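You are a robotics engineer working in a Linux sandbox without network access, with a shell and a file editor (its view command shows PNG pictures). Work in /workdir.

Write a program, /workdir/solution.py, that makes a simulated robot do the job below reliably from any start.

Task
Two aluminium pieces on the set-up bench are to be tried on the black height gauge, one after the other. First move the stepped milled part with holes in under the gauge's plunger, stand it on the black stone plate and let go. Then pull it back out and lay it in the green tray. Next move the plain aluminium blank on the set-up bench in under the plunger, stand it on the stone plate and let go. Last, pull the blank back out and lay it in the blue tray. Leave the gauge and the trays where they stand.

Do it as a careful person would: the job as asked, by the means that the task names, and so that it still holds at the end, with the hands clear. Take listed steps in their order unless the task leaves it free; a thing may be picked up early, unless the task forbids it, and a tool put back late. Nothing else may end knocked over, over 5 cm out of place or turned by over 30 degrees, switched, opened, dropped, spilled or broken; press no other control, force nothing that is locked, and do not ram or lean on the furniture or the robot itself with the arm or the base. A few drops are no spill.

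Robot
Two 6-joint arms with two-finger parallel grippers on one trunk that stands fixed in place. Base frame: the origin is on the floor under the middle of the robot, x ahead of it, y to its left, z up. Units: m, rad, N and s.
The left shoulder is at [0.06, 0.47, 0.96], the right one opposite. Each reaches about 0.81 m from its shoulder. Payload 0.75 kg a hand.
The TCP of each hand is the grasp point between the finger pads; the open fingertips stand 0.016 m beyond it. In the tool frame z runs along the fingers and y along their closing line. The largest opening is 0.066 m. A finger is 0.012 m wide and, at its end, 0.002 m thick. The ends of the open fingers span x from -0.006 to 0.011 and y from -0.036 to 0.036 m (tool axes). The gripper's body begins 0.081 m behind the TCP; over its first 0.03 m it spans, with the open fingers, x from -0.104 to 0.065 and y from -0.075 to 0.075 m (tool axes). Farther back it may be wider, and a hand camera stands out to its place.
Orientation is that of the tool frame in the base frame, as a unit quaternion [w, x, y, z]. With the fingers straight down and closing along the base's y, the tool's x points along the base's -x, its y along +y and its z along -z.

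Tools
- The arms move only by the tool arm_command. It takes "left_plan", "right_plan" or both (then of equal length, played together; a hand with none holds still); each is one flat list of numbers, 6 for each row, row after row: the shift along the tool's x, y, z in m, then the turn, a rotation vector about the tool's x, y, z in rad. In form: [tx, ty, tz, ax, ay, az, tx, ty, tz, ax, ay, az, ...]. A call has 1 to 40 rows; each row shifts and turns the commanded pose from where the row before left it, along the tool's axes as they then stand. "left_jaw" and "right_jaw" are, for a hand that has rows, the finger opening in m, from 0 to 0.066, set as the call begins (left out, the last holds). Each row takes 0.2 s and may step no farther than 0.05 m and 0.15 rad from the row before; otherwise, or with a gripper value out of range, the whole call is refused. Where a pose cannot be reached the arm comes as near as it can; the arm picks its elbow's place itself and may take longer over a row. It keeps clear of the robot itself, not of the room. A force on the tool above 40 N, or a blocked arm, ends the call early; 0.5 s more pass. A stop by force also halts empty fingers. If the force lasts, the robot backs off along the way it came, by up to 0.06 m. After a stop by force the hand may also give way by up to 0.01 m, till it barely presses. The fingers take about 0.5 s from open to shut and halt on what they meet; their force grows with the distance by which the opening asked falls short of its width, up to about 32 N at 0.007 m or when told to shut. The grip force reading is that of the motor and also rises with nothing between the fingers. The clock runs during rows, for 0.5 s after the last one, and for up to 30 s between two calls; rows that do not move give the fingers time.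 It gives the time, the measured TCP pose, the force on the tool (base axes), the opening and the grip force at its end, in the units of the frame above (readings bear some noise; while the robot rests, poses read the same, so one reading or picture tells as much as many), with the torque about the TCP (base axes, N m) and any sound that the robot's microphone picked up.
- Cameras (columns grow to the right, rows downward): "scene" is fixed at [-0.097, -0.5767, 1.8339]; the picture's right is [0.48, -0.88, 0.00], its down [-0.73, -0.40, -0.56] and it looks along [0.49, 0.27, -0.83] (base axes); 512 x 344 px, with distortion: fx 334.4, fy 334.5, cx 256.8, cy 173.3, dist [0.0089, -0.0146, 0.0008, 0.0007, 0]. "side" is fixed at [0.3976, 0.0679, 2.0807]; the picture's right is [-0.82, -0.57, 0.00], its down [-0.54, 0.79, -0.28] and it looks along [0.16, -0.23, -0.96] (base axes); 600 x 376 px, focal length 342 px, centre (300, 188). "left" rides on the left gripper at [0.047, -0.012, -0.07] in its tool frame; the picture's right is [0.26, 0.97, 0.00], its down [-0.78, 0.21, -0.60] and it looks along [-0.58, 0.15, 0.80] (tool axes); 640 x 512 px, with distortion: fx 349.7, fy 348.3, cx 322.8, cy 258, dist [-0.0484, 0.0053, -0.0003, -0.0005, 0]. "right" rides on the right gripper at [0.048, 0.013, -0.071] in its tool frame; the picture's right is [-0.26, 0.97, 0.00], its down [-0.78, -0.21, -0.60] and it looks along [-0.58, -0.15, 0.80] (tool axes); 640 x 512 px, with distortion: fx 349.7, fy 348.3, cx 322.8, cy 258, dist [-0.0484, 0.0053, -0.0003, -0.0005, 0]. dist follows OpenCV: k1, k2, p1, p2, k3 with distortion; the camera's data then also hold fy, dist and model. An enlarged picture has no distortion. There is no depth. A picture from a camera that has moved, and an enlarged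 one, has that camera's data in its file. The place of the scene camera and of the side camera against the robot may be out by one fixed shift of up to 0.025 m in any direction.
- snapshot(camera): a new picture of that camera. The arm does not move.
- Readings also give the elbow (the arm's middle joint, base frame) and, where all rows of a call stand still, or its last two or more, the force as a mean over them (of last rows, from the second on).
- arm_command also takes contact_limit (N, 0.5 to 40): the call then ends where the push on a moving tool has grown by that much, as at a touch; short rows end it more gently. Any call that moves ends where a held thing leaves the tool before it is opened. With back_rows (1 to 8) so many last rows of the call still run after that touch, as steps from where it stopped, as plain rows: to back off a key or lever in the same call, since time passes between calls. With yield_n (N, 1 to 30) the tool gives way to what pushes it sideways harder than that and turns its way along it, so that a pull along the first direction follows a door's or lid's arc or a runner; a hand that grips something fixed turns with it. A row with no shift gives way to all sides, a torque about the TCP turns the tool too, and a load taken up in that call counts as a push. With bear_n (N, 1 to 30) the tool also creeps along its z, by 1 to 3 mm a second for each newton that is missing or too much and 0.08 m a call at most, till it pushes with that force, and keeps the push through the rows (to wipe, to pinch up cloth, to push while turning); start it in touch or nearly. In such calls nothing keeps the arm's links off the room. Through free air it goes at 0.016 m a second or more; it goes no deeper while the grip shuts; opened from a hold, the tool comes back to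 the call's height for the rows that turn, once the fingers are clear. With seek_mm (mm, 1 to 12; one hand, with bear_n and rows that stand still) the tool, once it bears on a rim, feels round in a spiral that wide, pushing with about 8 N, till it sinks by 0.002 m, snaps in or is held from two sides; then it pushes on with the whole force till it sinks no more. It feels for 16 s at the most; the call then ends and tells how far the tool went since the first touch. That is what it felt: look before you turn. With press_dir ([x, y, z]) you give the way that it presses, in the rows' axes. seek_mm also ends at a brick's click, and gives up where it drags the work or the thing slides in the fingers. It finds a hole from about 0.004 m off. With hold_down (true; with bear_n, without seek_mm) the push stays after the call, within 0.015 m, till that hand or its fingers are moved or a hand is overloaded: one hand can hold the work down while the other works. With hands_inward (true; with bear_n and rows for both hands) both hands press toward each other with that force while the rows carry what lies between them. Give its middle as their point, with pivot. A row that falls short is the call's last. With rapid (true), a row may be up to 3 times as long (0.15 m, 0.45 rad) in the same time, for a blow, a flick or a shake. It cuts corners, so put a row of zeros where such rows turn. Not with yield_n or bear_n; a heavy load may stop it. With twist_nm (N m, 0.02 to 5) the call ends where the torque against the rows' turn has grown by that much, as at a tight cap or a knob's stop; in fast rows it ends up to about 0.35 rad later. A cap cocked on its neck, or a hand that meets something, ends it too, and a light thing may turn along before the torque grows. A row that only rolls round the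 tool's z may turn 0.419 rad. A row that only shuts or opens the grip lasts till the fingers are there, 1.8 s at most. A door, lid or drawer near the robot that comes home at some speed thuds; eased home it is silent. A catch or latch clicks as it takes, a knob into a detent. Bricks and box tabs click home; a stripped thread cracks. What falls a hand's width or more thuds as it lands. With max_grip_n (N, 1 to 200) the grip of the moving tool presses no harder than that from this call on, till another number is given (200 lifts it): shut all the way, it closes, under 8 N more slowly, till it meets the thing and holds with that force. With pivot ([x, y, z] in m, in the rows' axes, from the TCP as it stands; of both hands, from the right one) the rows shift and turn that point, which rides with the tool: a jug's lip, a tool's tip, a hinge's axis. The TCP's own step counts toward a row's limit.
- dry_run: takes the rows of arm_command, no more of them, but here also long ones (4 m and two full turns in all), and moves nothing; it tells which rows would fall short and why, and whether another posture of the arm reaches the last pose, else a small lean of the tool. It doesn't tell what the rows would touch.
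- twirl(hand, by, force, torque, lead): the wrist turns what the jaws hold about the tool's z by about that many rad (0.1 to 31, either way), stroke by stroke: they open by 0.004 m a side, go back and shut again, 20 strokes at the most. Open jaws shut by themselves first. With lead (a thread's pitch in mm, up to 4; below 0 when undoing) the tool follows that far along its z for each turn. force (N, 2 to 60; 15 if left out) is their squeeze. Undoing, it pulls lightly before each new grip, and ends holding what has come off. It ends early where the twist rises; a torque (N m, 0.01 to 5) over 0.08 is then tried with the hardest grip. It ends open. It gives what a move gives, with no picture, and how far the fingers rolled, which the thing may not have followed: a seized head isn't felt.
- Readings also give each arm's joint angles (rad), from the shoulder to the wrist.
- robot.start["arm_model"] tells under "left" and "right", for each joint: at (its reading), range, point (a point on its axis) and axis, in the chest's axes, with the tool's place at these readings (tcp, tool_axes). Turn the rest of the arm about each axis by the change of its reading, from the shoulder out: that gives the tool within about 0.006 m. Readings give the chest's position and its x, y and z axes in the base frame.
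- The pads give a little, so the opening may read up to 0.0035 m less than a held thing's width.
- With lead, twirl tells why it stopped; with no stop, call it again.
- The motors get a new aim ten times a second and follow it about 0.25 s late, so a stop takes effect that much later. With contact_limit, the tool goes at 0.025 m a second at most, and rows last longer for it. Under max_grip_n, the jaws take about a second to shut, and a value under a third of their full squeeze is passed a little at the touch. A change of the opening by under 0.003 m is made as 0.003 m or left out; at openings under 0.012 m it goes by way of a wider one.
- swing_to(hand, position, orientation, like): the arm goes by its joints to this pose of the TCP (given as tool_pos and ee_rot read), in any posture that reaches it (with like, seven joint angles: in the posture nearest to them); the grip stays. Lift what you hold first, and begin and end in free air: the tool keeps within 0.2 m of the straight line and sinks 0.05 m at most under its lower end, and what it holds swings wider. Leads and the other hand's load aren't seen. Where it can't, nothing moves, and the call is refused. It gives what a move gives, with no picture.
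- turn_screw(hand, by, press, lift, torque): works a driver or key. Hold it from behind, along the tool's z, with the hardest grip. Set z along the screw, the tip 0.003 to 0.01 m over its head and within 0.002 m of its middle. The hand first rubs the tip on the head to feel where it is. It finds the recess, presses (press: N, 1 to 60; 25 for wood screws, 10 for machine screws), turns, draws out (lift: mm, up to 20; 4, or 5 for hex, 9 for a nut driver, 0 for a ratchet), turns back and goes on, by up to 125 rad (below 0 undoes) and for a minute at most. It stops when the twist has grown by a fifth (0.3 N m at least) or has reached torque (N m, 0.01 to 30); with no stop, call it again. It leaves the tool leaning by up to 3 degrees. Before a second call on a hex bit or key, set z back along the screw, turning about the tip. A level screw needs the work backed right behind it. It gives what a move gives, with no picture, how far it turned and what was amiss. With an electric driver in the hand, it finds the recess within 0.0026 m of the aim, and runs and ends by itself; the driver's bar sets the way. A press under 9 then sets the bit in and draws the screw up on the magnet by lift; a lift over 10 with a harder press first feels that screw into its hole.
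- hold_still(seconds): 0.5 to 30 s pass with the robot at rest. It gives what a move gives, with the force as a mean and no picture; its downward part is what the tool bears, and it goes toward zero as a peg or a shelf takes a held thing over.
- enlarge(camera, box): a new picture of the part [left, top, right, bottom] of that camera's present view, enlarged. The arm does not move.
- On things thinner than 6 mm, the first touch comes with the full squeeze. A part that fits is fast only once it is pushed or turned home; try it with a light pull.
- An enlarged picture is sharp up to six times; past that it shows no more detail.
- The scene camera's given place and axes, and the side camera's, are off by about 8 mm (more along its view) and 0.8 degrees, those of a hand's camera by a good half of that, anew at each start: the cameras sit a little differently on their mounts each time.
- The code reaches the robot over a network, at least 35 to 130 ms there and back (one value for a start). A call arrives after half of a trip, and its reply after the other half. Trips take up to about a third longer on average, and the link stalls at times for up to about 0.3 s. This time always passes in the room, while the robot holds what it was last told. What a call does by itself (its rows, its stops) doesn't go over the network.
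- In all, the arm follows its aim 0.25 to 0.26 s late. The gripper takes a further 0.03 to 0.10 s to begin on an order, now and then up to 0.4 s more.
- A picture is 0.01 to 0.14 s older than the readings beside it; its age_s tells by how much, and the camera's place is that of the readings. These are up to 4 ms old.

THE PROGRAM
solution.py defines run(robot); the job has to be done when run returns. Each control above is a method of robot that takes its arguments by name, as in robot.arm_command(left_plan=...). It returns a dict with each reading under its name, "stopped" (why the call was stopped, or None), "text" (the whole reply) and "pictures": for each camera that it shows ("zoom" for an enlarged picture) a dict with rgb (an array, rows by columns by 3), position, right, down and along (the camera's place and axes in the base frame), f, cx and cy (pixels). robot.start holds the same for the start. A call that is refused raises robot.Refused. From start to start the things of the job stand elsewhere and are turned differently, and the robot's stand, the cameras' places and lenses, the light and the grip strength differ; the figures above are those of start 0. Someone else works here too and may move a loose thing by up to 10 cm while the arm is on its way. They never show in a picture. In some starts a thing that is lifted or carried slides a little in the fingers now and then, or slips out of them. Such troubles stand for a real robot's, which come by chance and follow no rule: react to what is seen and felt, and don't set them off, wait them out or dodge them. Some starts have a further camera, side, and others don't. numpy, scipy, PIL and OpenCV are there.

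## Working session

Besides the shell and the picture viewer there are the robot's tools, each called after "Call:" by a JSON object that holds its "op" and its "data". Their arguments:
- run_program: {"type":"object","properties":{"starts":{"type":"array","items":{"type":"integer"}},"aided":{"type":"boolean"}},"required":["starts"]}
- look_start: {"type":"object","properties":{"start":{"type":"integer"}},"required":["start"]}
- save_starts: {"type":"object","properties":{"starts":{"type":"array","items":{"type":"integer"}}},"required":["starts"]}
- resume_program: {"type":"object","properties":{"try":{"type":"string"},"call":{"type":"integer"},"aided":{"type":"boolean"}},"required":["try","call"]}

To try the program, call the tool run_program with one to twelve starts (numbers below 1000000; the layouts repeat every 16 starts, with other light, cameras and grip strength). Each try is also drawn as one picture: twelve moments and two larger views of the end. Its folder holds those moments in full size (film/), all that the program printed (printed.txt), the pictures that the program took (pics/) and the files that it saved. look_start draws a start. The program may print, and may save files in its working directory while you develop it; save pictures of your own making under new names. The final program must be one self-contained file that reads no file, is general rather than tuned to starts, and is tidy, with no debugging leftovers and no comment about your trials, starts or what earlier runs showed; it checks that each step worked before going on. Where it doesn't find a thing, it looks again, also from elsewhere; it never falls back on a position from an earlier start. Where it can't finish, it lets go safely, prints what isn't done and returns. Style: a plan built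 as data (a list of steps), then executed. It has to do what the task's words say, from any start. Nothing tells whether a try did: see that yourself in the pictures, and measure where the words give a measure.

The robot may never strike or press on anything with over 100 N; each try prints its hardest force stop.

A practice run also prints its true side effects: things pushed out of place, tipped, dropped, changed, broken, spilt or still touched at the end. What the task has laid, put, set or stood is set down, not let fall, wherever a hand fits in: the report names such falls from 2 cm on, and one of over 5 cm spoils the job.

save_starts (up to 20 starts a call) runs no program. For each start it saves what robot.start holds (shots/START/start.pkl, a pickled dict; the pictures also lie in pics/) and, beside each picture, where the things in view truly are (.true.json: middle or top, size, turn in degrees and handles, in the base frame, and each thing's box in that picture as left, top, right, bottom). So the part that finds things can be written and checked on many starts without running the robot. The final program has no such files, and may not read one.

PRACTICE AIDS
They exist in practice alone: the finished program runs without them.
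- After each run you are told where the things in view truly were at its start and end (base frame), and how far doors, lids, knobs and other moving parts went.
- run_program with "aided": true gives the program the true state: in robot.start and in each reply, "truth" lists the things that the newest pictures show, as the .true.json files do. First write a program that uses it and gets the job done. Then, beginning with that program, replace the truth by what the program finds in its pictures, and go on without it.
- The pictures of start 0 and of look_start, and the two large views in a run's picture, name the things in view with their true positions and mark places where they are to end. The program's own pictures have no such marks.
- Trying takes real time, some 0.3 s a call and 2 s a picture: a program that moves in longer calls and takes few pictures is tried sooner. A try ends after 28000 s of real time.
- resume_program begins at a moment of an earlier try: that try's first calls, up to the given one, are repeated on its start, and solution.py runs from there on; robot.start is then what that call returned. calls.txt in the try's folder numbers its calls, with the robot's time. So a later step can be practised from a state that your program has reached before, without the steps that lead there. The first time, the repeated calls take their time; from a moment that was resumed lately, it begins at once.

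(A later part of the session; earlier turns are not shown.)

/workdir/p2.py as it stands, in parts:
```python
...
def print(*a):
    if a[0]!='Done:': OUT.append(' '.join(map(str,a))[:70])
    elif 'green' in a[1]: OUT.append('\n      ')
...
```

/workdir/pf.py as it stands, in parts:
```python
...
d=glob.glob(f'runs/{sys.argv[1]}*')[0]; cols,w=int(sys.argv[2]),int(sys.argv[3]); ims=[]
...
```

Call:
{"op": "run_program", "data": {"starts": [172,173,174,175,176,177,178,179,180,181,182,183], "aided": false}}

```text
start 172: the program ran to its end; ended at 781 s after 283 calls; force stops 0; side effects: none; picture: runs/053_start172/film.png
truly, at the start (base frame, m): milled part middle [0.578, -0.2, 0.873], turned -180.0 degrees; gauge plate top [0.588, 0.075, 0.89], turned -90.0 degrees; green parts tray top [0.611, 0.377, 0.854], turned -94.0 degrees; aluminium blank middle [0.566, -0.44, 0.87], turned 1.0 degrees; blue blank tray top [0.608, -0.15, 0.854], turned -90.0 degrees; gauge plunger middle [0.588, 0.075, 1.081], slid to -0.0 (shut 0.0, open 0.07); gauge data button middle [0.588, 0.057, 1.044], slid to -0.0 (shut 0.0, open 0.002); height gauge middle [0.588, 0.11, 0.995], turned -90.0 degrees; vise clamp switch middle [-0.042, -0.641, 1.19], turned to -45.0 degrees (shut -45.0, open 45.0); emergency stop button middle [-0.095, -0.628, 1.02], slid to 0.0 (shut 0.0, open 0.008); main switch middle [-0.042, -0.641, 1.285], turned to 45.0 degrees (shut -45.0, open 45.0)
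truly, at the end (base frame, m): milled part middle [0.612, 0.38, 0.873], turned -156.0 degrees; gauge plate top [0.587, 0.075, 0.89], turned -90.0 degrees; green parts tray top [0.611, 0.377, 0.854], turned -94.0 degrees; aluminium blank middle [0.616, -0.154, 0.874], turned -13.0 degrees; blue blank tray top [0.608, -0.15, 0.854], turned -90.0 degrees; green parts tray middle [0.611, 0.377, 0.861], turned -94.0 degrees; start button middle [-0.025, -0.648, 1.105], slid to -0.0 (shut 0.0, open 0.004); vise clamp switch middle [-0.042, -0.641, 1.19], turned to -45.0 degrees (shut -45.0, open 45.0)
truly, parts that move: gauge plunger slides from 0 (shut) to 70 (open) mm: -0 at the start, -0 to 34.1 on the way, -0 at the end; gauge data button slides from 0 (shut) to 2 (open) mm: -0 at the start, -0 to -0 on the way, -0 at the end; vise clamp switch turns from -45 (shut) to 45 (open) degrees: -45 at the start, -45 to -45 on the way, -45 at the end; emergency stop button slides from 0 (shut) to 8 (open) mm: 0 at the start, 0 to 0 on the way, 0 at the end; main switch turns from -45 (shut) to 45 (open) degrees: 45 at the start, 45 to 45 on the way, 45 at the end; bench vise right jaw slides from 0 (shut) to 6 (open) mm: 0 at the start, 0 to 0 on the way, 0 at the end; bench vise lever turns from -35 (shut) to 35 (open) degrees: 35 at the start, 35 to 35 on the way, 35 at the end; bench vise left jaw slides from 0 (shut) to 6 (open) mm: 0 at the start, 0 to 0 on the way, 0 at the end
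Done: bring the arms to rest
Done: find the gauge, the trays and the pieces
Done: stand the milled part on the stone plate
Done: move the milled part in under the plunger and let go
Done: pull the milled part back out
Done: lay the milled part in the green tray
Done: stand the blank on the stone plate
Done: move the blank in under the plunger and let go
Done: pull the blank back out
Done: lay the blank in the blue tray
Done: take the hands clear

start 173: the program ran to its end; ended at 2744 s after 898 calls; force stops 0; side effects: none; picture: runs/053_start173/film.png
truly, at the start (base frame, m): milled part middle [0.61, -0.313, 0.873], turned 180.0 degrees; gauge plate top [0.62, -0.038, 0.89], turned -90.0 degrees; green parts tray top [0.613, 0.316, 0.854], turned 163.0 degrees; aluminium blank middle [0.662, -0.474, 0.87], turned 167.0 degrees; blue blank tray top [0.64, -0.263, 0.854], turned -90.0 degrees; gauge plunger middle [0.62, -0.038, 1.081], slid to -0.0 (shut 0.0, open 0.07); height gauge middle [0.62, -0.003, 0.995], turned -90.0 degrees
truly, at the end (base frame, m): milled part middle [0.614, 0.319, 0.873], turned -168.0 degrees; gauge plate top [0.619, -0.038, 0.89], turned -90.0 degrees; green parts tray top [0.613, 0.316, 0.854], turned 163.0 degrees; aluminium blank middle [0.649, -0.259, 0.874], turned 149.0 degrees; blue blank tray top [0.646, -0.259, 0.854], turned -90.0 degrees; green parts tray middle [0.613, 0.316, 0.861], turned 163.0 degrees; blue blank tray middle [0.646, -0.259, 0.861], turned -90.0 degrees
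truly, parts that move: gauge plunger slides from 0 (shut) to 70 (open) mm: -0 at the start, -0 to 34.4 on the way, -0 at the end; gauge data button slides from 0 (shut) to 2 (open) mm: -0 at the start, -0 to -0 on the way, -0 at the end; bench vise right jaw slides from 0 (shut) to 6 (open) mm: 0 at the start, 0 to 0 on the way, 0 at the end; bench vise lever turns from -35 (shut) to 35 (open) degrees: 35 at the start, 35 to 35 on the way, 35 at the end; bench vise left jaw slides from 0 (shut) to 6 (open) mm: 0 at the start, 0 to 0 on the way, 0 at the end; parts scale tare button slides from 0 (shut) to 2 (open) mm: -0 at the start, -0 to -0 on the way, -0 at the end
Done: bring the arms to rest
Done: find the gauge, the trays and the pieces
Done: stand the milled part on the stone plate
Done: move the milled part in under the plunger and let go
Done: pull the milled part back out
Setback: the left arm was held up: stopped in row 7 (left hand): the held thing left the tool; the commanded pose is now the measured one
Done: lay the milled part in the green tray
Done: stand the blank on the stone plate
Done: move the blank in under the plunger and let go
Done: pull the blank back out
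Setback: the right arm was held up: stopped in row 16 (right hand): the held thing left the tool; the commanded pose is now the measured one
Setback: the right arm was held up: stopped in row 6 (right hand): the held thing left the tool; the commanded pose is now the measured one
Done: lay the blank in the blue tray
Done: take the hands clear

start 174: the program ran to its end; ended at 767 s after 282 calls; force stops 0; side effects: none; picture: runs/053_start174/film.png
truly, at the start (base frame, m): milled part middle [0.61, -0.257, 0.873], turned 180.0 degrees; gauge plate top [0.62, 0.018, 0.89], turned -90.0 degrees; green parts tray top [0.606, 0.394, 0.854], turned -175.0 degrees; aluminium blank middle [0.61, -0.476, 0.87], turned 95.0 degrees; blue blank tray top [0.64, -0.207, 0.854], turned -90.0 degrees; gauge plunger middle [0.62, 0.018, 1.081], slid to -0.0 (shut 0.0, open 0.07); gauge data button middle [0.62, 0.0, 1.044], slid to -0.0 (shut 0.0, open 0.002); height gauge middle [0.62, 0.053, 0.995], turned -90.0 degrees; blue blank tray middle [0.64, -0.207, 0.861], turned -90.0 degrees
truly, at the end (base frame, m): milled part middle [0.608, 0.397, 0.873], turned -160.0 degrees; gauge plate top [0.621, 0.017, 0.89], turned -90.0 degrees; green parts tray top [0.606, 0.394, 0.854], turned -175.0 degrees; aluminium blank middle [0.644, -0.21, 0.874], turned 164.0 degrees; blue blank tray top [0.64, -0.207, 0.854], turned -90.0 degrees; green parts tray middle [0.606, 0.394, 0.861], turned -175.0 degrees
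truly, parts that move: gauge plunger slides from 0 (shut) to 70 (open) mm: -0 at the start, -0 to 23.3 on the way, -0 at the end; gauge data button slides from 0 (shut) to 2 (open) mm: -0 at the start, -0 to -0 on the way, -0 at the end; bench vise right jaw slides from 0 (shut) to 6 (open) mm: 0 at the start, 0 to 0 on the way, 0 at the end; bench vise lever turns from -35 (shut) to 35 (open) degrees: 35 at the start, 35 to 35 on the way, 35 at the end; bench vise left jaw slides from 0 (shut) to 6 (open) mm: 0 at the start, 0 to 0 on the way, 0 at the end; parts scale tare button slides from 0 (shut) to 2 (open) mm: -0 at the start, -0 to -0 on the way, -0 at the end
Done: bring the arms to rest
Done: find the gauge, the trays and the pieces
Done: stand the milled part on the stone plate
Done: move the milled part in under the plunger and let go
Done: pull the milled part back out
Done: lay the milled part in the green tray
Done: stand the blank on the stone plate
Done: move the blank in under the plunger and let go
Done: pull the blank back out
Done: lay the blank in the blue tray
Done: take the hands clear

start 175: the program ran to its end; ended at 777 s after 273 calls; force stops 0; side effects: none; picture: runs/053_start175/film.png
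truly, at the start (base frame, m): milled part middle [0.61, -0.306, 0.873], turned -180.0 degrees; gauge plate top [0.62, -0.031, 0.89], turned -90.0 degrees; green parts tray top [0.62, 0.332, 0.854], turned 97.0 degrees; aluminium blank middle [0.726, -0.435, 0.87], turned 73.0 degrees; blue blank tray top [0.64, -0.256, 0.854], turned -90.0 degrees; gauge plunger middle [0.62, -0.031, 1.081], slid to -0.0 (shut 0.0, open 0.07); gauge data button middle [0.62, -0.049, 1.044], slid to -0.0 (shut 0.0, open 0.002); height gauge middle [0.62, 0.004, 0.995], turned -90.0 degrees; blue blank tray middle [0.64, -0.256, 0.861], turned -90.0 degrees
truly, at the end (base frame, m): milled part middle [0.621, 0.334, 0.873], turned -159.0 degrees; gauge plate top [0.62, -0.031, 0.89], turned -90.0 degrees; green parts tray top [0.62, 0.332, 0.854], turned 97.0 degrees; aluminium blank middle [0.639, -0.254, 0.874], turned 106.0 degrees; blue blank tray top [0.64, -0.256, 0.854], turned -90.0 degrees; green parts tray middle [0.62, 0.332, 0.861], turned 97.0 degrees; blue blank tray middle [0.64, -0.256, 0.861], turned -90.0 degrees
truly, parts that move: gauge plunger slides from 0 (shut) to 70 (open) mm: -0 at the start, -0 to 33.7 on the way, -0 at the end; gauge data button slides from 0 (shut) to 2 (open) mm: -0 at the start, -0 to -0 on the way, -0 at the end; bench vise right jaw slides from 0 (shut) to 6 (open) mm: 0 at the start, 0 to 0 on the way, 0 at the end; bench vise lever turns from -35 (shut) to 35 (open) degrees: 35 at the start, 35 to 35 on the way, 35 at the end; bench vise left jaw slides from 0 (shut) to 6 (open) mm: 0 at the start, 0 to 0 on the way, 0 at the end; parts scale tare button slides from 0 (shut) to 2 (open) mm: -0 at the start, -0 to -0 on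 the way, -0 at the end
Done: bring the arms to rest
Done: find the gauge, the trays and the pieces
Done: stand the milled part on the stone plate
Done: move the milled part in under the plunger and let go
Done: pull the milled part back out
Done: lay the milled part in the green tray
Done: stand the blank on the stone plate
Done: move the blank in under the plunger and let go
Done: pull the blank back out
Done: lay the blank in the blue tray
Done: take the hands clear

start 176: the program ran to its end; ended at 692 s after 253 calls; force stops 0; side effects: none; picture: runs/053_start176/film.png
truly, at the start (base frame, m): milled part middle [0.622, -0.45, 0.873], turned 180.0 degrees; gauge plate top [0.632, -0.175, 0.89], turned -90.0 degrees; green parts tray top [0.647, 0.144, 0.854], turned -177.0 degrees; aluminium blank middle [0.635, -0.707, 0.87], turned 8.0 degrees; blue blank tray top [0.652, -0.4, 0.854], turned -90.0 degrees; gauge plunger middle [0.632, -0.175, 1.081], slid to -0.0 (shut 0.0, open 0.07); gauge data button middle [0.632, -0.193, 1.044], slid to -0.0 (shut 0.0, open 0.002); green parts tray middle [0.647, 0.144, 0.861], turned -177.0 degrees
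truly, at the end (base frame, m): milled part middle [0.599, 0.099, 0.873], turned -147.0 degrees; gauge plate top [0.632, -0.175, 0.89], turned -90.0 degrees; green parts tray top [0.647, 0.144, 0.854], turned -177.0 degrees; aluminium blank middle [0.657, -0.404, 0.874], turned 59.0 degrees; blue blank tray top [0.652, -0.4, 0.854], turned -90.0 degrees; blue blank tray middle [0.652, -0.4, 0.861], turned -90.0 degrees; gauge plunger middle [0.632, -0.175, 1.081], slid to -0.0 (shut 0.0, open 0.07)
truly, parts that move: gauge plunger slides from 0 (shut) to 70 (open) mm: -0 at the start, -0 to 35.4 on the way, -0 at the end; gauge data button slides from 0 (shut) to 2 (open) mm: -0 at the start, -0 to -0 on the way, -0 at the end; bench vise right jaw slides from 0 (shut) to 6 (open) mm: 0 at the start, 0 to 0 on the way, 0 at the end; bench vise left jaw slides from 0 (shut) to 6 (open) mm: 0 at the start, 0 to 0 on the way, 0 at the end; bench vise lever turns from -35 (shut) to 35 (open) degrees: 35 at the start, 35 to 35 on the way, 35 at the end; parts scale tare button slides from 0 (shut) to 2 (open) mm: -0 at the start, -0 to -0 on the way, -0 at the end
Done: bring the arms to rest
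Done: find the gauge, the trays and the pieces
Done: stand the milled part on the stone plate
Done: move the milled part in under the plunger and let go
Done: pull the milled part back out
Done: lay the milled part in the green tray
Done: stand the blank on the stone plate
Done: move the blank in under the plunger and let go
Done: pull the blank back out
Done: lay the blank in the blue tray
Done: take the hands clear

start 177: the program ran to its end; ended at 688 s after 259 calls; force stops 0; side effects: none; picture: runs/053_start177/film.png
truly, at the start (base frame, m): milled part middle [0.61, -0.343, 0.873], turned -180.0 degrees; gauge plate top [0.62, -0.068, 0.89], turned -90.0 degrees; green parts tray top [0.604, 0.265, 0.854], turned 84.0 degrees; aluminium blank middle [0.547, -0.514, 0.87], turned 38.0 degrees; blue blank tray top [0.64, -0.293, 0.854], turned -90.0 degrees; gauge data button middle [0.62, -0.086, 1.044], slid to -0.0 (shut 0.0, open 0.002); gauge plunger middle [0.62, -0.068, 1.081], slid to -0.0 (shut 0.0, open 0.07); green parts tray middle [0.604, 0.265, 0.861], turned 84.0 degrees; blue blank tray middle [0.64, -0.293, 0.861], turned -90.0 degrees; height gauge middle [0.62, -0.033, 0.995], turned -90.0 degrees
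truly, at the end (base frame, m): milled part middle [0.602, 0.269, 0.873], turned -156.0 degrees; gauge plate top [0.62, -0.068, 0.89], turned -90.0 degrees; green parts tray top [0.604, 0.265, 0.854], turned 84.0 degrees; aluminium blank middle [0.64, -0.293, 0.874], turned 90.0 degrees; blue blank tray top [0.64, -0.293, 0.854], turned -90.0 degrees; green parts tray middle [0.604, 0.265, 0.861], turned 84.0 degrees; blue blank tray middle [0.64, -0.293, 0.861], turned -90.0 degrees
truly, parts that move: gauge data button slides from 0 (shut) to 2 (open) mm: -0 at the start, -0 to -0 on the way, -0 at the end; gauge plunger slides from 0 (shut) to 70 (open) mm: -0 at the start, -0 to 34.8 on the way, -0 at the end; bench vise right jaw slides from 0 (shut) to 6 (open) mm: 0 at the start, 0 to 0 on the way, 0 at the end; bench vise lever turns from -35 (shut) to 35 (open) degrees: 35 at the start, 35 to 35 on the way, 35 at the end; bench vise left jaw slides from 0 (shut) to 6 (open) mm: 0 at the start, 0 to 0 on the way, 0 at the end; parts scale tare button slides from 0 (shut) to 2 (open) mm: -0 at the start, -0 to -0 on the way, -0 at the end
Done: bring the arms to rest
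Done: find the gauge, the trays and the pieces
Done: stand the milled part on the stone plate
Done: move the milled part in under the plunger and let go
Done: pull the milled part back out
Done: lay the milled part in the green tray
Done: stand the blank on the stone plate
Done: move the blank in under the plunger and let go
Done: pull the blank back out
Done: lay the blank in the blue tray
Done: take the hands clear

start 178: the program ran to its end; ended at 804 s after 294 calls; force stops 0; side effects: none; picture: runs/053_start178/film.png
truly, at the start (base frame, m): milled part middle [0.61, -0.268, 0.873], turned 180.0 degrees; gauge plate top [0.62, 0.007, 0.89], turned -90.0 degrees; green parts tray top [0.591, 0.435, 0.854], turned 91.0 degrees; aluminium blank middle [0.592, -0.424, 0.87], turned 75.0 degrees; blue blank tray top [0.64, -0.218, 0.854], turned -90.0 degrees; start button middle [-0.025, -0.648, 1.105], slid to -0.0 (shut 0.0, open 0.004); gauge plunger middle [0.62, 0.007, 1.081], slid to -0.0 (shut 0.0, open 0.07); vise clamp switch middle [-0.042, -0.64, 1.19], turned to -45.0 degrees (shut -45.0, open 45.0); height gauge middle [0.62, 0.042, 0.995], turned -90.0 degrees; stop button middle [-0.095, -0.648, 1.105], slid to -0.0 (shut 0.0, open 0.004); main switch middle [-0.042, -0.64, 1.285], turned to 45.0 degrees (shut -45.0, open 45.0)
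truly, at the end (base frame, m): milled part middle [0.593, 0.44, 0.873], turned -149.0 degrees; gauge plate top [0.619, 0.007, 0.89], turned -90.0 degrees; green parts tray top [0.591, 0.435, 0.854], turned 91.0 degrees; aluminium blank middle [0.64, -0.225, 0.874], turned 60.0 degrees; blue blank tray top [0.64, -0.218, 0.854], turned -90.0 degrees; green parts tray middle [0.591, 0.435, 0.861], turned 91.0 degrees; start button middle [-0.025, -0.648, 1.105], slid to -0.0 (shut 0.0, open 0.004); vise clamp switch middle [-0.042, -0.64, 1.19], turned to -45.0 degrees (shut -45.0, open 45.0)
truly, parts that move: start button slides from 0 (shut) to 4 (open) mm: -0 at the start, -0 to -0 on the way, -0 at the end; gauge plunger slides from 0 (shut) to 70 (open) mm: -0 at the start, -0 to 32.5 on the way, -0 at the end; vise clamp switch turns from -45 (shut) to 45 (open) degrees: -45 at the start, -45 to -45 on the way, -45 at the end; stop button slides from 0 (shut) to 4 (open) mm: -0 at the start, -0 to -0 on the way, -0 at the end; main switch turns from -45 (shut) to 45 (open) degrees: 45 at the start, 45 to 45 on the way, 45 at the end; bench vise right jaw slides from 0 (shut) to 6 (open) mm: 0 at the start, 0 to 0 on the way, 0 at the end; bench vise lever turns from -35 (shut) to 35 (open) degrees: 35 at the start, 35 to 35 on the way, 35 at the end; gauge data button slides from 0 (shut) to 2 (open) mm: -0 at the start, -0 to -0 on the way, -0 at the end
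Done: bring the arms to rest
Done: find the gauge, the trays and the pieces
Done: stand the milled part on the stone plate
Done: move the milled part in under the plunger and let go
Done: pull the milled part back out
Done: lay the milled part in the green tray
Done: stand the blank on the stone plate
Done: move the blank in under the plunger and let go
Done: pull the blank back out
Done: lay the blank in the blue tray
Done: take the hands clear

start 179: the program ran to its end; ended at 794 s after 278 calls; force stops 0; side effects: none; picture: runs/053_start179/film.png
truly, at the start (base frame, m): milled part middle [0.61, -0.241, 0.873], turned 180.0 degrees; gauge plate top [0.62, 0.034, 0.89], turned -90.0 degrees; green parts tray top [0.609, 0.348, 0.854], turned 175.0 degrees; aluminium blank middle [0.56, -0.432, 0.87], turned -95.0 degrees; blue blank tray top [0.64, -0.191, 0.854], turned -90.0 degrees; start button middle [-0.025, -0.648, 1.105], slid to -0.0 (shut 0.0, open 0.004); gauge plunger middle [0.62, 0.034, 1.081], slid to -0.0 (shut 0.0, open 0.07); gauge data button middle [0.62, 0.016, 1.044], slid to -0.0 (shut 0.0, open 0.002); height gauge middle [0.62, 0.069, 0.995], turned -90.0 degrees; stop button middle [-0.095, -0.648, 1.105], slid to -0.0 (shut 0.0, open 0.004); emergency stop button middle [-0.095, -0.628, 1.02], slid to 0.0 (shut 0.0, open 0.008)
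truly, at the end (base frame, m): milled part middle [0.612, 0.351, 0.873], turned -171.0 degrees; gauge plate top [0.62, 0.034, 0.89], turned -90.0 degrees; green parts tray top [0.608, 0.348, 0.854], turned 175.0 degrees; aluminium blank middle [0.663, -0.192, 0.874], turned -105.0 degrees; blue blank tray top [0.64, -0.191, 0.854], turned -90.0 degrees; green parts tray middle [0.608, 0.348, 0.861], turned 175.0 degrees; start button middle [-0.025, -0.648, 1.105], slid to -0.0 (shut 0.0, open 0.004)
truly, parts that move: start button slides from 0 (shut) to 4 (open) mm: -0 at the start, -0 to -0 on the way, -0 at the end; gauge plunger slides from 0 (shut) to 70 (open) mm: -0 at the start, -0 to 29 on the way, -0 at the end; gauge data button slides from 0 (shut) to 2 (open) mm: -0 at the start, -0 to -0 on the way, -0 at the end; stop button slides from 0 (shut) to 4 (open) mm: -0 at the start, -0 to -0 on the way, -0 at the end; emergency stop button slides from 0 (shut) to 8 (open) mm: 0 at the start, 0 to 0 on the way, 0 at the end; bench vise right jaw slides from 0 (shut) to 6 (open) mm: 0 at the start, 0 to 0 on the way, 0 at the end; bench vise lever turns from -35 (shut) to 35 (open) degrees: 35 at the start, 35 to 35 on the way, 35 at the end; bench vise left jaw slides from 0 (shut) to 6 (open) mm: 0 at the start, 0 to 0 on the way, 0 at the end
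Done: bring the arms to rest
Done: find the gauge, the trays and the pieces
Done: stand the milled part on the stone plate
Done: move the milled part in under the plunger and let go
Done: pull the milled part back out
Done: lay the milled part in the green tray
Done: stand the blank on the stone plate
Done: move the blank in under the plunger and let go
Done: pull the blank back out
Done: lay the blank in the blue tray
Done: take the hands clear

start 180: the program ran to its end; ended at 806 s after 282 calls; force stops 0; side effects: none; picture: runs/053_start180/film.png
truly, at the start (base frame, m): milled part middle [0.61, -0.266, 0.873], turned 180.0 degrees; gauge plate top [0.62, 0.009, 0.89], turned -90.0 degrees; green parts tray top [0.604, 0.413, 0.854], turned -168.0 degrees; aluminium blank middle [0.577, -0.511, 0.87], turned -77.0 degrees; blue blank tray top [0.64, -0.216, 0.854], turned -90.0 degrees; start button middle [-0.025, -0.648, 1.105], slid to -0.0 (shut 0.0, open 0.004); gauge plunger middle [0.62, 0.009, 1.081], slid to -0.0 (shut 0.0, open 0.07); gauge data button middle [0.62, -0.009, 1.044], slid to -0.0 (shut 0.0, open 0.002); vise clamp switch middle [-0.042, -0.64, 1.19], turned to -45.0 degrees (shut -45.0, open 45.0); height gauge middle [0.62, 0.044, 0.995], turned -90.0 degrees; stop button middle [-0.095, -0.648, 1.105], slid to -0.0 (shut 0.0, open 0.004); emergency stop button middle [-0.095, -0.628, 1.02], slid to 0.0 (shut 0.0, open 0.008); main switch middle [-0.042, -0.64, 1.285], turned to 45.0 degrees (shut -45.0, open 45.0)
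truly, at the end (base frame, m): milled part middle [0.607, 0.419, 0.873], turned -153.0 degrees; gauge plate top [0.619, 0.009, 0.89], turned -90.0 degrees; green parts tray top [0.604, 0.413, 0.854], turned -168.0 degrees; aluminium blank middle [0.638, -0.211, 0.874], turned -30.0 degrees; blue blank tray top [0.64, -0.216, 0.854], turned -90.0 degrees; green parts tray middle [0.604, 0.413, 0.861], turned -168.0 degrees; start button middle [-0.025, -0.648, 1.105], slid to -0.0 (shut 0.0, open 0.004); vise clamp switch middle [-0.042, -0.64, 1.19], turned to -45.0 degrees (shut -45.0, open 45.0)
truly, parts that move: start button slides from 0 (shut) to 4 (open) mm: -0 at the start, -0 to -0 on the way, -0 at the end; gauge plunger slides from 0 (shut) to 70 (open) mm: -0 at the start, -0 to 33.4 on the way, -0 at the end; gauge data button slides from 0 (shut) to 2 (open) mm: -0 at the start, -0 to -0 on the way, -0 at the end; vise clamp switch turns from -45 (shut) to 45 (open) degrees: -45 at the start, -45 to -45 on the way, -45 at the end; stop button slides from 0 (shut) to 4 (open) mm: -0 at the start, -0 to -0 on the way, -0 at the end; emergency stop button slides from 0 (shut) to 8 (open) mm: 0 at the start, 0 to 0 on the way, 0 at the end; main switch turns from -45 (shut) to 45 (open) degrees: 45 at the start, 45 to 45 on the way, 45 at the end; bench vise right jaw slides from 0 (shut) to 6 (open) mm: 0 at the start, 0 to 0 on the way, 0 at the end
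Done: bring the arms to rest
Done: find the gauge, the trays and the pieces
Done: stand the milled part on the stone plate
Done: move the milled part in under the plunger and let go
Done: pull the milled part back out
Done: lay the milled part in the green tray
Done: stand the blank on the stone plate
Done: move the blank in under the plunger and let go
Done: pull the blank back out
Done: lay the blank in the blue tray
Done: take the hands clear

start 181: the program ran to its end; ended at 727 s after 271 calls; force stops 0; side effects: none; picture: runs/053_start181/film.png
truly, at the start (base frame, m): milled part middle [0.559, -0.3, 0.873], turned -180.0 degrees; gauge plate top [0.569, -0.025, 0.89], turned -90.0 degrees; green parts tray top [0.599, 0.262, 0.854], turned -88.0 degrees; aluminium blank middle [0.597, -0.447, 0.87], turned 35.0 degrees; blue blank tray top [0.589, -0.25, 0.854], turned -90.0 degrees; gauge data button middle [0.569, -0.043, 1.044], slid to -0.0 (shut 0.0, open 0.002); gauge plunger middle [0.569, -0.025, 1.081], slid to -0.0 (shut 0.0, open 0.07); height gauge middle [0.569, 0.01, 0.995], turned -90.0 degrees; blue blank tray middle [0.589, -0.25, 0.861], turned -90.0 degrees; green parts tray middle [0.599, 0.262, 0.861], turned -88.0 degrees
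truly, at the end (base frame, m): milled part middle [0.6, 0.259, 0.873], turned -177.0 degrees; gauge plate top [0.568, -0.024, 0.89], turned -90.0 degrees; green parts tray top [0.599, 0.262, 0.854], turned -88.0 degrees; aluminium blank middle [0.59, -0.249, 0.874], turned 75.0 degrees; blue blank tray top [0.589, -0.25, 0.854], turned -90.0 degrees; blue blank tray middle [0.589, -0.25, 0.861], turned -90.0 degrees; green parts tray middle [0.599, 0.262, 0.861], turned -88.0 degrees
truly, parts that move: gauge data button slides from 0 (shut) to 2 (open) mm: -0 at the start, -0 to -0 on the way, -0 at the end; gauge plunger slides from 0 (shut) to 70 (open) mm: -0 at the start, -0 to 34.3 on the way, -0 at the end; bench vise right jaw slides from 0 (shut) to 6 (open) mm: 0 at the start, 0 to 0 on the way, 0 at the end; bench vise left jaw slides from 0 (shut) to 6 (open) mm: 0 at the start, 0 to 0 on the way, 0 at the end; bench vise lever turns from -35 (shut) to 35 (open) degrees: 35 at the start, 35 to 35 on the way, 35 at the end; parts scale tare button slides from 0 (shut) to 2 (open) mm: -0 at the start, -0 to -0 on the way, -0 at the end
Done: bring the arms to rest
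Done: find the gauge, the trays and the pieces
Done: stand the milled part on the stone plate
Done: move the milled part in under the plunger and let go
Done: pull the milled part back out
Done: lay the milled part in the green tray
Done: stand the blank on the stone plate
Done: move the blank in under the plunger and let go
Done: pull the blank back out
Done: lay the blank in the blue tray
Done: take the hands clear

start 182: the program ran to its end; ended at 968 s after 325 calls; force stops 0; side effects: none; picture: runs/053_start182/film.png
truly, at the start (base frame, m): milled part middle [0.66, -0.198, 0.873], turned -180.0 degrees; gauge plate top [0.67, 0.077, 0.89], turned -90.0 degrees; green parts tray top [0.647, 0.454, 0.854], turned 175.0 degrees; aluminium blank middle [0.606, -0.421, 0.87], turned 2.0 degrees; blue blank tray top [0.69, -0.148, 0.854], turned -90.0 degrees; gauge plunger middle [0.67, 0.077, 1.081], slid to -0.0 (shut 0.0, open 0.07); height gauge middle [0.67, 0.112, 0.995], turned -90.0 degrees
truly, at the end (base frame, m): milled part middle [0.66, 0.46, 0.873], turned -156.0 degrees; gauge plate top [0.669, 0.077, 0.89], turned -90.0 degrees; green parts tray top [0.65, 0.455, 0.854], turned 175.0 degrees; aluminium blank middle [0.714, -0.148, 0.874], turned -41.0 degrees; blue blank tray top [0.69, -0.148, 0.854], turned -90.0 degrees; start button middle [0.025, -0.598, 1.105], slid to -0.0 (shut 0.0, open 0.004); green parts tray middle [0.65, 0.455, 0.861], turned 175.0 degrees; stop button middle [-0.045, -0.598, 1.105], slid to -0.0 (shut 0.0, open 0.004); emergency stop button middle [-0.045, -0.578, 1.02], slid to 0.0 (shut 0.0, open 0.008)
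truly, parts that move: gauge plunger slides from 0 (shut) to 70 (open) mm: -0 at the start, -0 to 33.5 on the way, -0 at the end; start button slides from 0 (shut) to 4 (open) mm: -0 at the start, -0 to -0 on the way, -0 at the end; stop button slides from 0 (shut) to 4 (open) mm: -0 at the start, -0 to -0 on the way, -0 at the end; emergency stop button slides from 0 (shut) to 8 (open) mm: 0 at the start, 0 to 0 on the way, 0 at the end; gauge data button slides from 0 (shut) to 2 (open) mm: -0 at the start, -0 to -0 on the way, -0 at the end; bench vise right jaw slides from 0 (shut) to 6 (open) mm: 0 at the start, 0 to 0 on the way, 0 at the end; bench vise left jaw slides from 0 (shut) to 6 (open) mm: 0 at the start, 0 to 0 on the way, 0 at the end; bench vise lever turns from -35 (shut) to 35 (open) degrees: 35 at the start, 35 to 35 on the way, 35 at the end
Done: bring the arms to rest
Done: find the gauge, the trays and the pieces
Done: stand the milled part on the stone plate
Done: move the milled part in under the plunger and let go
Done: pull the milled part back out
Done: lay the milled part in the green tray
Done: stand the blank on the stone plate
Done: move the blank in under the plunger and let go
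Done: pull the blank back out
Done: lay the blank in the blue tray
Done: take the hands clear

start 183: the program ran to its end; ended at 939 s after 334 calls; force stops 1, the hardest at 40 N; side effects: none; picture: runs/053_start183/film.png
truly, at the start (base frame, m): milled part middle [0.628, -0.15, 0.873], turned 180.0 degrees; gauge plate top [0.638, 0.125, 0.89], turned -90.0 degrees; green parts tray top [0.658, 0.42, 0.854], turned -90.0 degrees; aluminium blank middle [0.675, -0.326, 0.87], turned 21.0 degrees; blue blank tray top [0.658, -0.1, 0.854], turned -90.0 degrees; gauge plunger middle [0.638, 0.125, 1.081], slid to -0.0 (shut 0.0, open 0.07); gauge data button middle [0.638, 0.107, 1.044], slid to -0.0 (shut 0.0, open 0.002); emergency stop button middle [-0.045, -0.578, 1.02], slid to 0.0 (shut 0.0, open 0.008); height gauge middle [0.638, 0.16, 0.995], turned -90.0 degrees
truly, at the end (base frame, m): milled part middle [0.663, 0.422, 0.873], turned -61.0 degrees; gauge plate top [0.637, 0.125, 0.89], turned -90.0 degrees; green parts tray top [0.658, 0.42, 0.854], turned -90.0 degrees; aluminium blank middle [0.618, -0.099, 0.874], turned 72.0 degrees; blue blank tray top [0.658, -0.1, 0.854], turned -90.0 degrees; green parts tray middle [0.658, 0.42, 0.861], turned -90.0 degrees; emergency stop button middle [-0.045, -0.578, 1.02], slid to 0.0 (shut 0.0, open 0.008); gauge plunger middle [0.637, 0.125, 1.081], slid to -0.0 (shut 0.0, open 0.07)
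truly, parts that move: gauge plunger slides from 0 (shut) to 70 (open) mm: -0 at the start, -0 to 38.4 on the way, -0 at the end; gauge data button slides from 0 (shut) to 2 (open) mm: -0 at the start, -0 to -0 on the way, -0 at the end; emergency stop button slides from 0 (shut) to 8 (open) mm: 0 at the start, 0 to 0 on the way, 0 at the end; bench vise right jaw slides from 0 (shut) to 6 (open) mm: 0 at the start, 0 to 0 on the way, 0 at the end; bench vise left jaw slides from 0 (shut) to 6 (open) mm: 0 at the start, 0 to 0 on the way, 0 at the end; bench vise lever turns from -35 (shut) to 35 (open) degrees: 35 at the start, 35 to 35 on the way, 35 at the end
Done: bring the arms to rest
Done: find the gauge, the trays and the pieces
Done: stand the milled part on the stone plate
Done: move the milled part in under the plunger and let go
Done: pull the milled part back out
Done: lay the milled part in the green tray
Done: stand the blank on the stone plate
Done: move the blank in under the plunger and let go
Done: pull the blank back out
Done: lay the blank in the blue tray
Done: take the hands clear
```

```bash
cd /workdir
python3 - <<'E'
import numpy as np
# start: milled xy,yaw, green xy,yaw, blank xy,yaw, blue xy,yaw (true end poses from the report)
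R={172:((.612,.38,-156),(.611,.377,-94),(.616,-.154,-13),(.608,-.15,-90)),
173:((.614,.319,-168),(.613,.316,163),(.649,-.259,149),(.646,-.259,-90)),
174:((.608,.397,-160),(.606,.394,-175),(.644,-.21,164),(.64,-.207,-90)),
175:((.621,.334,-159),(.62,.332,97),(.639,-.254,106),(.64,-.256,-90)),
176:((.599,.099,-147),(.647,.144,-177),(.657,-.404,59),(.652,-.4,-90)),
177:((.602,.269,-156),(.604,.265,84),(.64,-.293,90),(.64,-.293,-90)),
178:((.593,.44,-149),(.591,.435,91),(.64,-.225,60),(.64,-.218,-90)),
179:((.612,.351,-171),(.608,.348,175),(.663,-.192,-105),(.64,-.191,-90)),
180:((.607,.419,-153),(.604,.413,-168),(.638,-.211,-30),(.64,-.216,-90)),
181:((.6,.259,-177),(.599,.262,-88),(.59,-.249,75),(.589,-.25,-90)),
182:((.66,.46,-156),(.65,.455,175),(.714,-.148,-41),(.69,-.148,-90)),
183:((.663,.422,-61),(.658,.42,-90),(.618,-.099,72),(.658,-.1,-90))}
for s,(m,g,b,t) in R.items():
    # worst case: half diagonal of the piece (47 mm) against the tray's narrower inner half width (107 mm)
    out=[]
    for p,q in ((m,g),(b,t)):
        a=np.radians(q[2]); d=np.array(p[:2])-q[:2]; l=np.abs([d@(np.cos(a),np.sin(a)),d@(-np.sin(a),np.cos(a))]).max()
        out.append(round((.107-l-.047)*1e3))
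    print(s,'least margin to tray wall, mm',out)
E
cat pf.py; ls runs/053_start172/pics | wc -l; head -30 runs/053_start172/calls.txt | cut -c1-150
```

```text
172 least margin to tray wall, mm [57, 52]
173 least margin to tray wall, mm [57, 57]
174 least margin to tray wall, mm [57, 56]
175 least margin to tray wall, mm [58, 58]
176 least margin to tray wall, mm [10, 55]
177 least margin to tray wall, mm [56, 60]
178 least margin to tray wall, mm [55, 53]
179 least margin to tray wall, mm [56, 37]
180 least margin to tray wall, mm [55, 55]
181 least margin to tray wall, mm [57, 59]
182 least margin to tray wall, mm [50, 36]
183 least margin to tray wall, mm [55, 20]
# pf.py RUN cols width name... : saved pictures of a final run
import cv2,sys,glob,numpy as np
d=glob.glob(f'runs/{sys.argv[1]}*')[0]; cols,w=int(sys.argv[2]),int(sys.argv[3]); ims=[]
for a in sys.argv[4:]:
    f=glob.glob(f'{d}/pics/{int(a):03d}_*.png')[0]; im=cv2.imread(f)
    if 'zoom' not in f: im=im[::-1,::-1]
    h=int(w*.8); k=min(w/im.shape[1],h/im.shape[0]); im=cv2.resize(im,None,fx=k,fy=k,interpolation=cv2.INTER_AREA if k<1 else cv2.INTER_CUBIC)
    o=np.zeros((h,w,3),np.uint8); o[:im.shape[0],:im.shape[1]]=im[:h,:w]; cv2.putText(o,f.split('/')[-1][:-4],(4,16),0,.55,(0,255,255),1); ims.append(o)
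while len(ims)%cols: ims.append(ims[0]*0)
cv2.imwrite('v/a.png',np.vstack([np.hstack(ims[i:i+cols]) for i in range(0,len(ims),cols)]))
138
1 6.0 s arm_command
2 9.8 s arm_command
3 10.6 s swing_to
4 17.8 s arm_command
5 23.2 s arm_command
6 24.0 s swing_to
7 24.1 s enlarge
8 24.5 s enlarge
9 25.3 s enlarge
10 26.0 s enlarge
11 26.6 s enlarge
12 26.7 s enlarge
13 27.6 s enlarge
14 29.3 s enlarge
15 33.1 s enlarge
16 33.8 s enlarge
17 35.0 s enlarge
18 35.7 s enlarge
19 36.7 s enlarge
20 37.7 s enlarge
21 38.8 s enlarge
22 39.7 s enlarge
23 40.7 s enlarge
24 42.0 s enlarge
25 42.6 s enlarge
26 43.7 s enlarge
27 46.3 s enlarge
28 47.9 s enlarge
29 52.0 s enlarge
30 60.5 s arm_command
```

View /workdir/runs/053_start173/film.png

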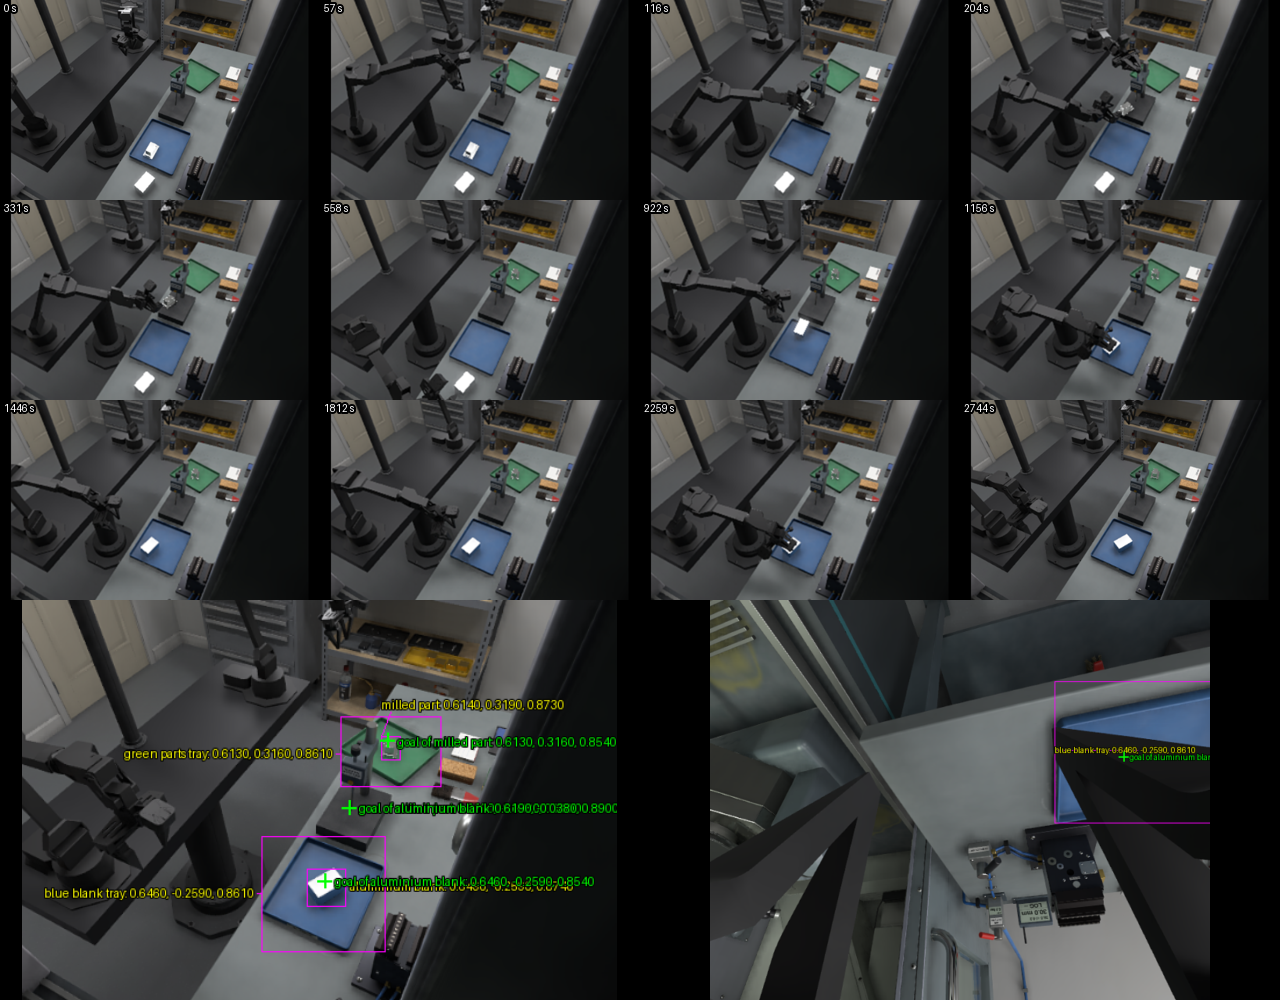

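```bash
cd /workdir && d=runs/053_start173; ls $d/pics/*.png | wc -l; ls $d/pics/*.png | xargs -n1 basename | sed 's/.png//' | tr '\n' ' ' | cut -c1-4000; echo; awk '$2>850' $d/calls.txt | awk '{printf "%s:%d%s ", $1,$2,substr($4,1,1)}' | cut -c1-6000
```

```text
215
000_left 000_right 000_scene 000_side 010_zoom 011_zoom 012_zoom 013_zoom 014_zoom 015_zoom 016_zoom 017_zoom 018_zoom 019_zoom 021_zoom 022_zoom 023_zoom 025_zoom 026_zoom 027_zoom 028_zoom 029_zoom 031_zoom 032_zoom 033_zoom 034_zoom 035_zoom 036_zoom 040_right 042_right 045_right 053_right 072_right 082_right 087_left 089_left 091_left 095_left 104_right 108_right 114_right 135_right 137_right 143_right 149_right 160_right 163_left 166_left 169_left 188_zoom 189_zoom 192_right 195_left 197_left 200_left 202_left 205_left 225_left 227_left 230_right 234_right 249_right 258_right 263_left 266_left 273_right 277_right 284_right 300_right 302_right 306_right 313_right 322_right 324_right 326_right 331_right 343_right 345_zoom 346_zoom 350_left 354_right 356_right 359_right 362_right 382_right 384_zoom 385_zoom 388_left 392_right 394_right 397_right 400_right 416_right 418_zoom 419_zoom 423_left 427_right 429_right 431_right 436_right 453_right 455_zoom 456_zoom 459_left 464_right 466_right 468_right 471_right 493_right 495_zoom 496_zoom 499_left 503_right 505_right 508_right 511_right 526_right 528_zoom 529_zoom 532_left 537_right 539_right 541_right 545_right 566_right 568_zoom 569_zoom 572_left 576_right 578_right 580_right 584_right 600_right 602_zoom 603_zoom 606_left 610_right 612_right 615_right 619_right 638_right 640_zoom 641_zoom 644_left 648_right 650_right 653_right 657_right 674_right 676_zoom 677_zoom 680_left 684_right 686_right 689_right 693_right 708_right 710_zoom 711_zoom 714_left 718_right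 720_right 723_right 727_right 741_right 743_zoom 744_zoom 747_left 751_right 753_right 756_right 760_right 777_right 779_zoom 780_zoom 783_left 787_right 789_right 791_right 796_right 814_right 816_zoom 817_zoom 820_left 824_right 826_right 828_right 832_right 852_right 854_zoom 855_zoom 858_left 862_right 864_right 866_right 870_right 888_right 890_zoom 891_zoom 894_left 898_right 900_right 902_right 906_right 923_right 925_zoom 926_zoom 929_left 934_right 936_right 938_right 940_right 944_right 963_right 965_right 

293:851a 294:853a 295:860a 296:860s 297:865a 298:865e 299:865e 300:874a 301:876a 302:876s 303:885a 304:887a 305:892a 306:892s 307:895a 308:895s 309:922a 310:922s 311:931a 312:933a 313:933s 314:935a 315:937a 316:938a 317:940a 318:943a 319:944a 320:946a 321:948a 322:949a 323:953a 324:957a 325:958a 326:960a 327:962a 328:963a 329:966a 330:969a 331:975a 332:975s 333:980a 334:980e 335:980e 336:989a 337:993a 338:993s 339:1002a 340:1005a 341:1009a 342:1009s 343:1011a 344:1011s 345:1039a 346:1039s 347:1048a 348:1049a 349:1049s 350:1051a 351:1053a 352:1055a 353:1057a 354:1058a 355:1060a 356:1061a 357:1063a 358:1065a 359:1067a 360:1068a 361:1070a 362:1072a 363:1075a 364:1081a 365:1081s 366:1086a 367:1086e 368:1086e 369:1096a 370:1099a 371:1099s 372:1108a 373:1112a 374:1115a 375:1116s 376:1118a 377:1118s 378:1147a 379:1147s 380:1155a 381:1157a 382:1158a 383:1158s 384:1160a 385:1162a 386:1164a 387:1166a 388:1167a 389:1169a 390:1171a 391:1173a 392:1174a 393:1176a 394:1178a 395:1179a 396:1181a 397:1183a 398:1185a 399:1192a 400:1192s 401:1196a 402:1197e 403:1197e 404:1206a 405:1209a 406:1210s 407:1218a 408:1222a 409:1226a 410:1226s 411:1228a 412:1228s 413:1257a 414:1257s 415:1265a 416:1267a 417:1267s 418:1269a 419:1271a 420:1272a 421:1275a 422:1276a 423:1278a 424:1280a 425:1281a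 426:1283a 427:1284a 428:1286a 429:1287a 430:1289a 431:1291a 432:1293a 433:1294a 434:1296a 435:1298a 436:1300a 437:1306a 438:1306s 439:1311a 440:1311e 441:1311e 442:1321a 443:1324a 444:1324s 445:1333a 446:1337a 447:1341a 448:1341s 449:1343a 450:1343s 451:1372a 452:1372s 453:1380a 454:1382a 455:1382s 456:1384a 457:1386a 458:1388a 459:1389a 460:1391a 461:1392a 462:1394a 463:1396a 464:1397s 465:1399a 466:1401a 467:1403a 468:1405a 469:1412a 470:1412s 471:1416a 472:1417e 473:1417e 474:1426a 475:1430a 476:1430s 477:1439a 478:1442a 479:1445a 480:1445s 481:1448a 482:1448s 483:1476a 484:1476s 485:1484a 486:1486a 487:1487a 488:1487s 489:1489a 490:1491a 491:1493a 492:1494a 493:1496a 494:1498a 495:1499a 496:1501a 497:1503a 498:1505a 499:1506a 500:1507a 501:1509a 502:1511a 503:1512a 504:1514a 505:1516a 506:1519a 507:1525a 508:1525s 509:1530a 510:1530e 511:1530e 512:1540a 513:1543a 514:1543s 515:1552a 516:1555a 517:1559a 518:1559s 519:1562a 520:1562s 521:1590a 522:1590s 523:1598a 524:1600a 525:1602a 526:1602s 527:1604a 528:1606a 529:1608a 530:1609a 531:1611a 532:1613a 533:1614a 534:1616a 535:1618a 536:1619a 537:1621a 538:1623a 539:1626a 540:1632a 541:1632s 542:1637a 543:1637e 544:1637e 545:1646a 546:1650a 547:1650s 548:1659a 549:1662a 550:1666a 551:1666s 552:1669a 553:1669s 554:1698a 555:1698s 556:1707a 557:1709a 558:1710a 559:1710s 560:1712a 561:1714a 562:1716a 563:1717a 564:1719a 565:1720a 566:1722a 567:1724a 568:1725a 569:1727a 570:1729a 571:1730a 572:1732a 573:1733a 574:1735a 575:1738a 576:1740a 577:1746a 578:1747s 579:1751a 580:1751e 581:1751e 582:1761a 583:1764a 584:1764s 585:1773a 586:1777a 587:1780a 588:1780s 589:1783a 590:1783s 591:1811a 592:1811s 593:1820a 594:1822a 595:1823a 596:1823s 597:1826a 598:1827a 599:1829a 600:1831a 601:1832a 602:1834a 603:1836a 604:1837a 605:1839a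 606:1840a 607:1843a 608:1844a 609:1846a 610:1848a 611:1850a 612:1857a 613:1857s 614:1862a 615:1862e 616:1862e 617:1871a 618:1875a 619:1875s 620:1884a 621:1887a 622:1891a 623:1891s 624:1894a 625:1894s 626:1923a 627:1923s 628:1931a 629:1933a 630:1934a 631:1934s 632:1936a 633:1939a 634:1940a 635:1942a 636:1944a 637:1946a 638:1947a 639:1949a 640:1951a 641:1952a 642:1954a 643:1956a 644:1959a 645:1965a 646:1965s 647:1970a 648:1970e 649:1970e 650:1980a 651:1983a 652:1983s 653:1992a 654:1996a 655:1999a 656:2000s 657:2002a 658:2002s 659:2031a 660:2032s 661:2040a 662:2042a 663:2043a 664:2043s 665:2045a 666:2047a 667:2049a 668:2051a 669:2053a 670:2054a 671:2056a 672:2058a 673:2059a 674:2061a 675:2063a 676:2066a 677:2072a 678:2072s 679:2077a 680:2077e 681:2077e 682:2087a 683:2090a 684:2090s 685:2099a 686:2102a 687:2106a 688:2106s 689:2109a 690:2109s 691:2139a 692:2139s 693:2147a 694:2149a 695:2151a 696:2151s 697:2153a 698:2155a 699:2157a 700:2158a 701:2160a 702:2162a 703:2163a 704:2165a 705:2167a 706:2168a 707:2170a 708:2172a 709:2173a 710:2176a 711:2178a 712:2185a 713:2185s 714:2189a 715:2189e 716:2190e 717:2199a 718:2202a 719:2202s 720:2211a 721:2215a 722:2219a 723:2219s 724:2221a 725:2221s 726:2250a 727:2250s 728:2259a 729:2260a 730:2262a 731:2262s 732:2264a 733:2266a 734:2267a 735:2269a 736:2271a 737:2272a 738:2274a 739:2275a 740:2277a 741:2279a 742:2280a 743:2283a 744:2284a 745:2286a 746:2288a 747:2290a 748:2297a 749:2297s 750:2302a 751:2302e 752:2302e 753:2311a 754:2315a 755:2315s 756:2324a 757:2327a 758:2331a 759:2331s 760:2333a 761:2334s 762:2362a 763:2362s 764:2371a 765:2373a 766:2374a 767:2374s 768:2376a 769:2378a 770:2380a 771:2381a 772:2383a 773:2384a 774:2385a 775:2387a 776:2389a 777:2390a 778:2392a 779:2394a 780:2396a 781:2397a 782:2399a 783:2401a 784:2404a 785:2410a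 786:2410s 787:2415a 788:2415e 789:2415e 790:2424a 791:2428a 792:2428s 793:2437a 794:2440a 795:2444a 796:2444s 797:2446a 798:2446s 799:2464a 800:2464s 801:2472a 802:2473a 803:2475a 804:2475s 805:2477a 806:2479a 807:2480a 808:2482a 809:2484a 810:2486a 811:2488a 812:2489a 813:2491a 814:2492a 815:2494a 816:2496a 817:2497a 818:2500a 819:2502a 820:2508a 821:2509s 822:2513a 823:2513e 824:2513e 825:2522a 826:2526a 827:2526s 828:2535a 829:2538a 830:2542a 831:2542s 832:2544a 833:2544s 834:2573a 835:2573s 836:2581a 837:2583a 838:2585a 839:2585s 840:2587a 841:2588a 842:2591a 843:2592a 844:2594a 845:2596a 846:2598a 847:2599a 848:2601a 849:2602a 850:2604a 851:2606a 852:2607a 853:2610a 854:2612a 855:2619a 856:2619s 857:2624a 858:2624e 859:2624e 860:2633a 861:2637a 862:2637s 863:2646a 864:2649a 865:2653a 866:2653s 867:2656a 868:2656s 869:2684a 870:2684s 871:2688a 872:2688s 873:2695a 874:2697a 875:2699a 876:2699s 877:2701a 878:2703a 879:2705a 880:2706a 881:2708a 882:2709a 883:2711a 884:2712a 885:2715a 886:2718a 887:2719a 888:2721a 889:2722a 890:2724a 891:2726a 892:2729a 893:2732a 894:2736a 895:2736s 896:2739a 897:27
```

```bash
cd /workdir && python3 pf.py 053_start173 4 400 324 356 394 429 466 505 539 578 612 650 686 720 753 789 900 936
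```

```text
(no output)
```

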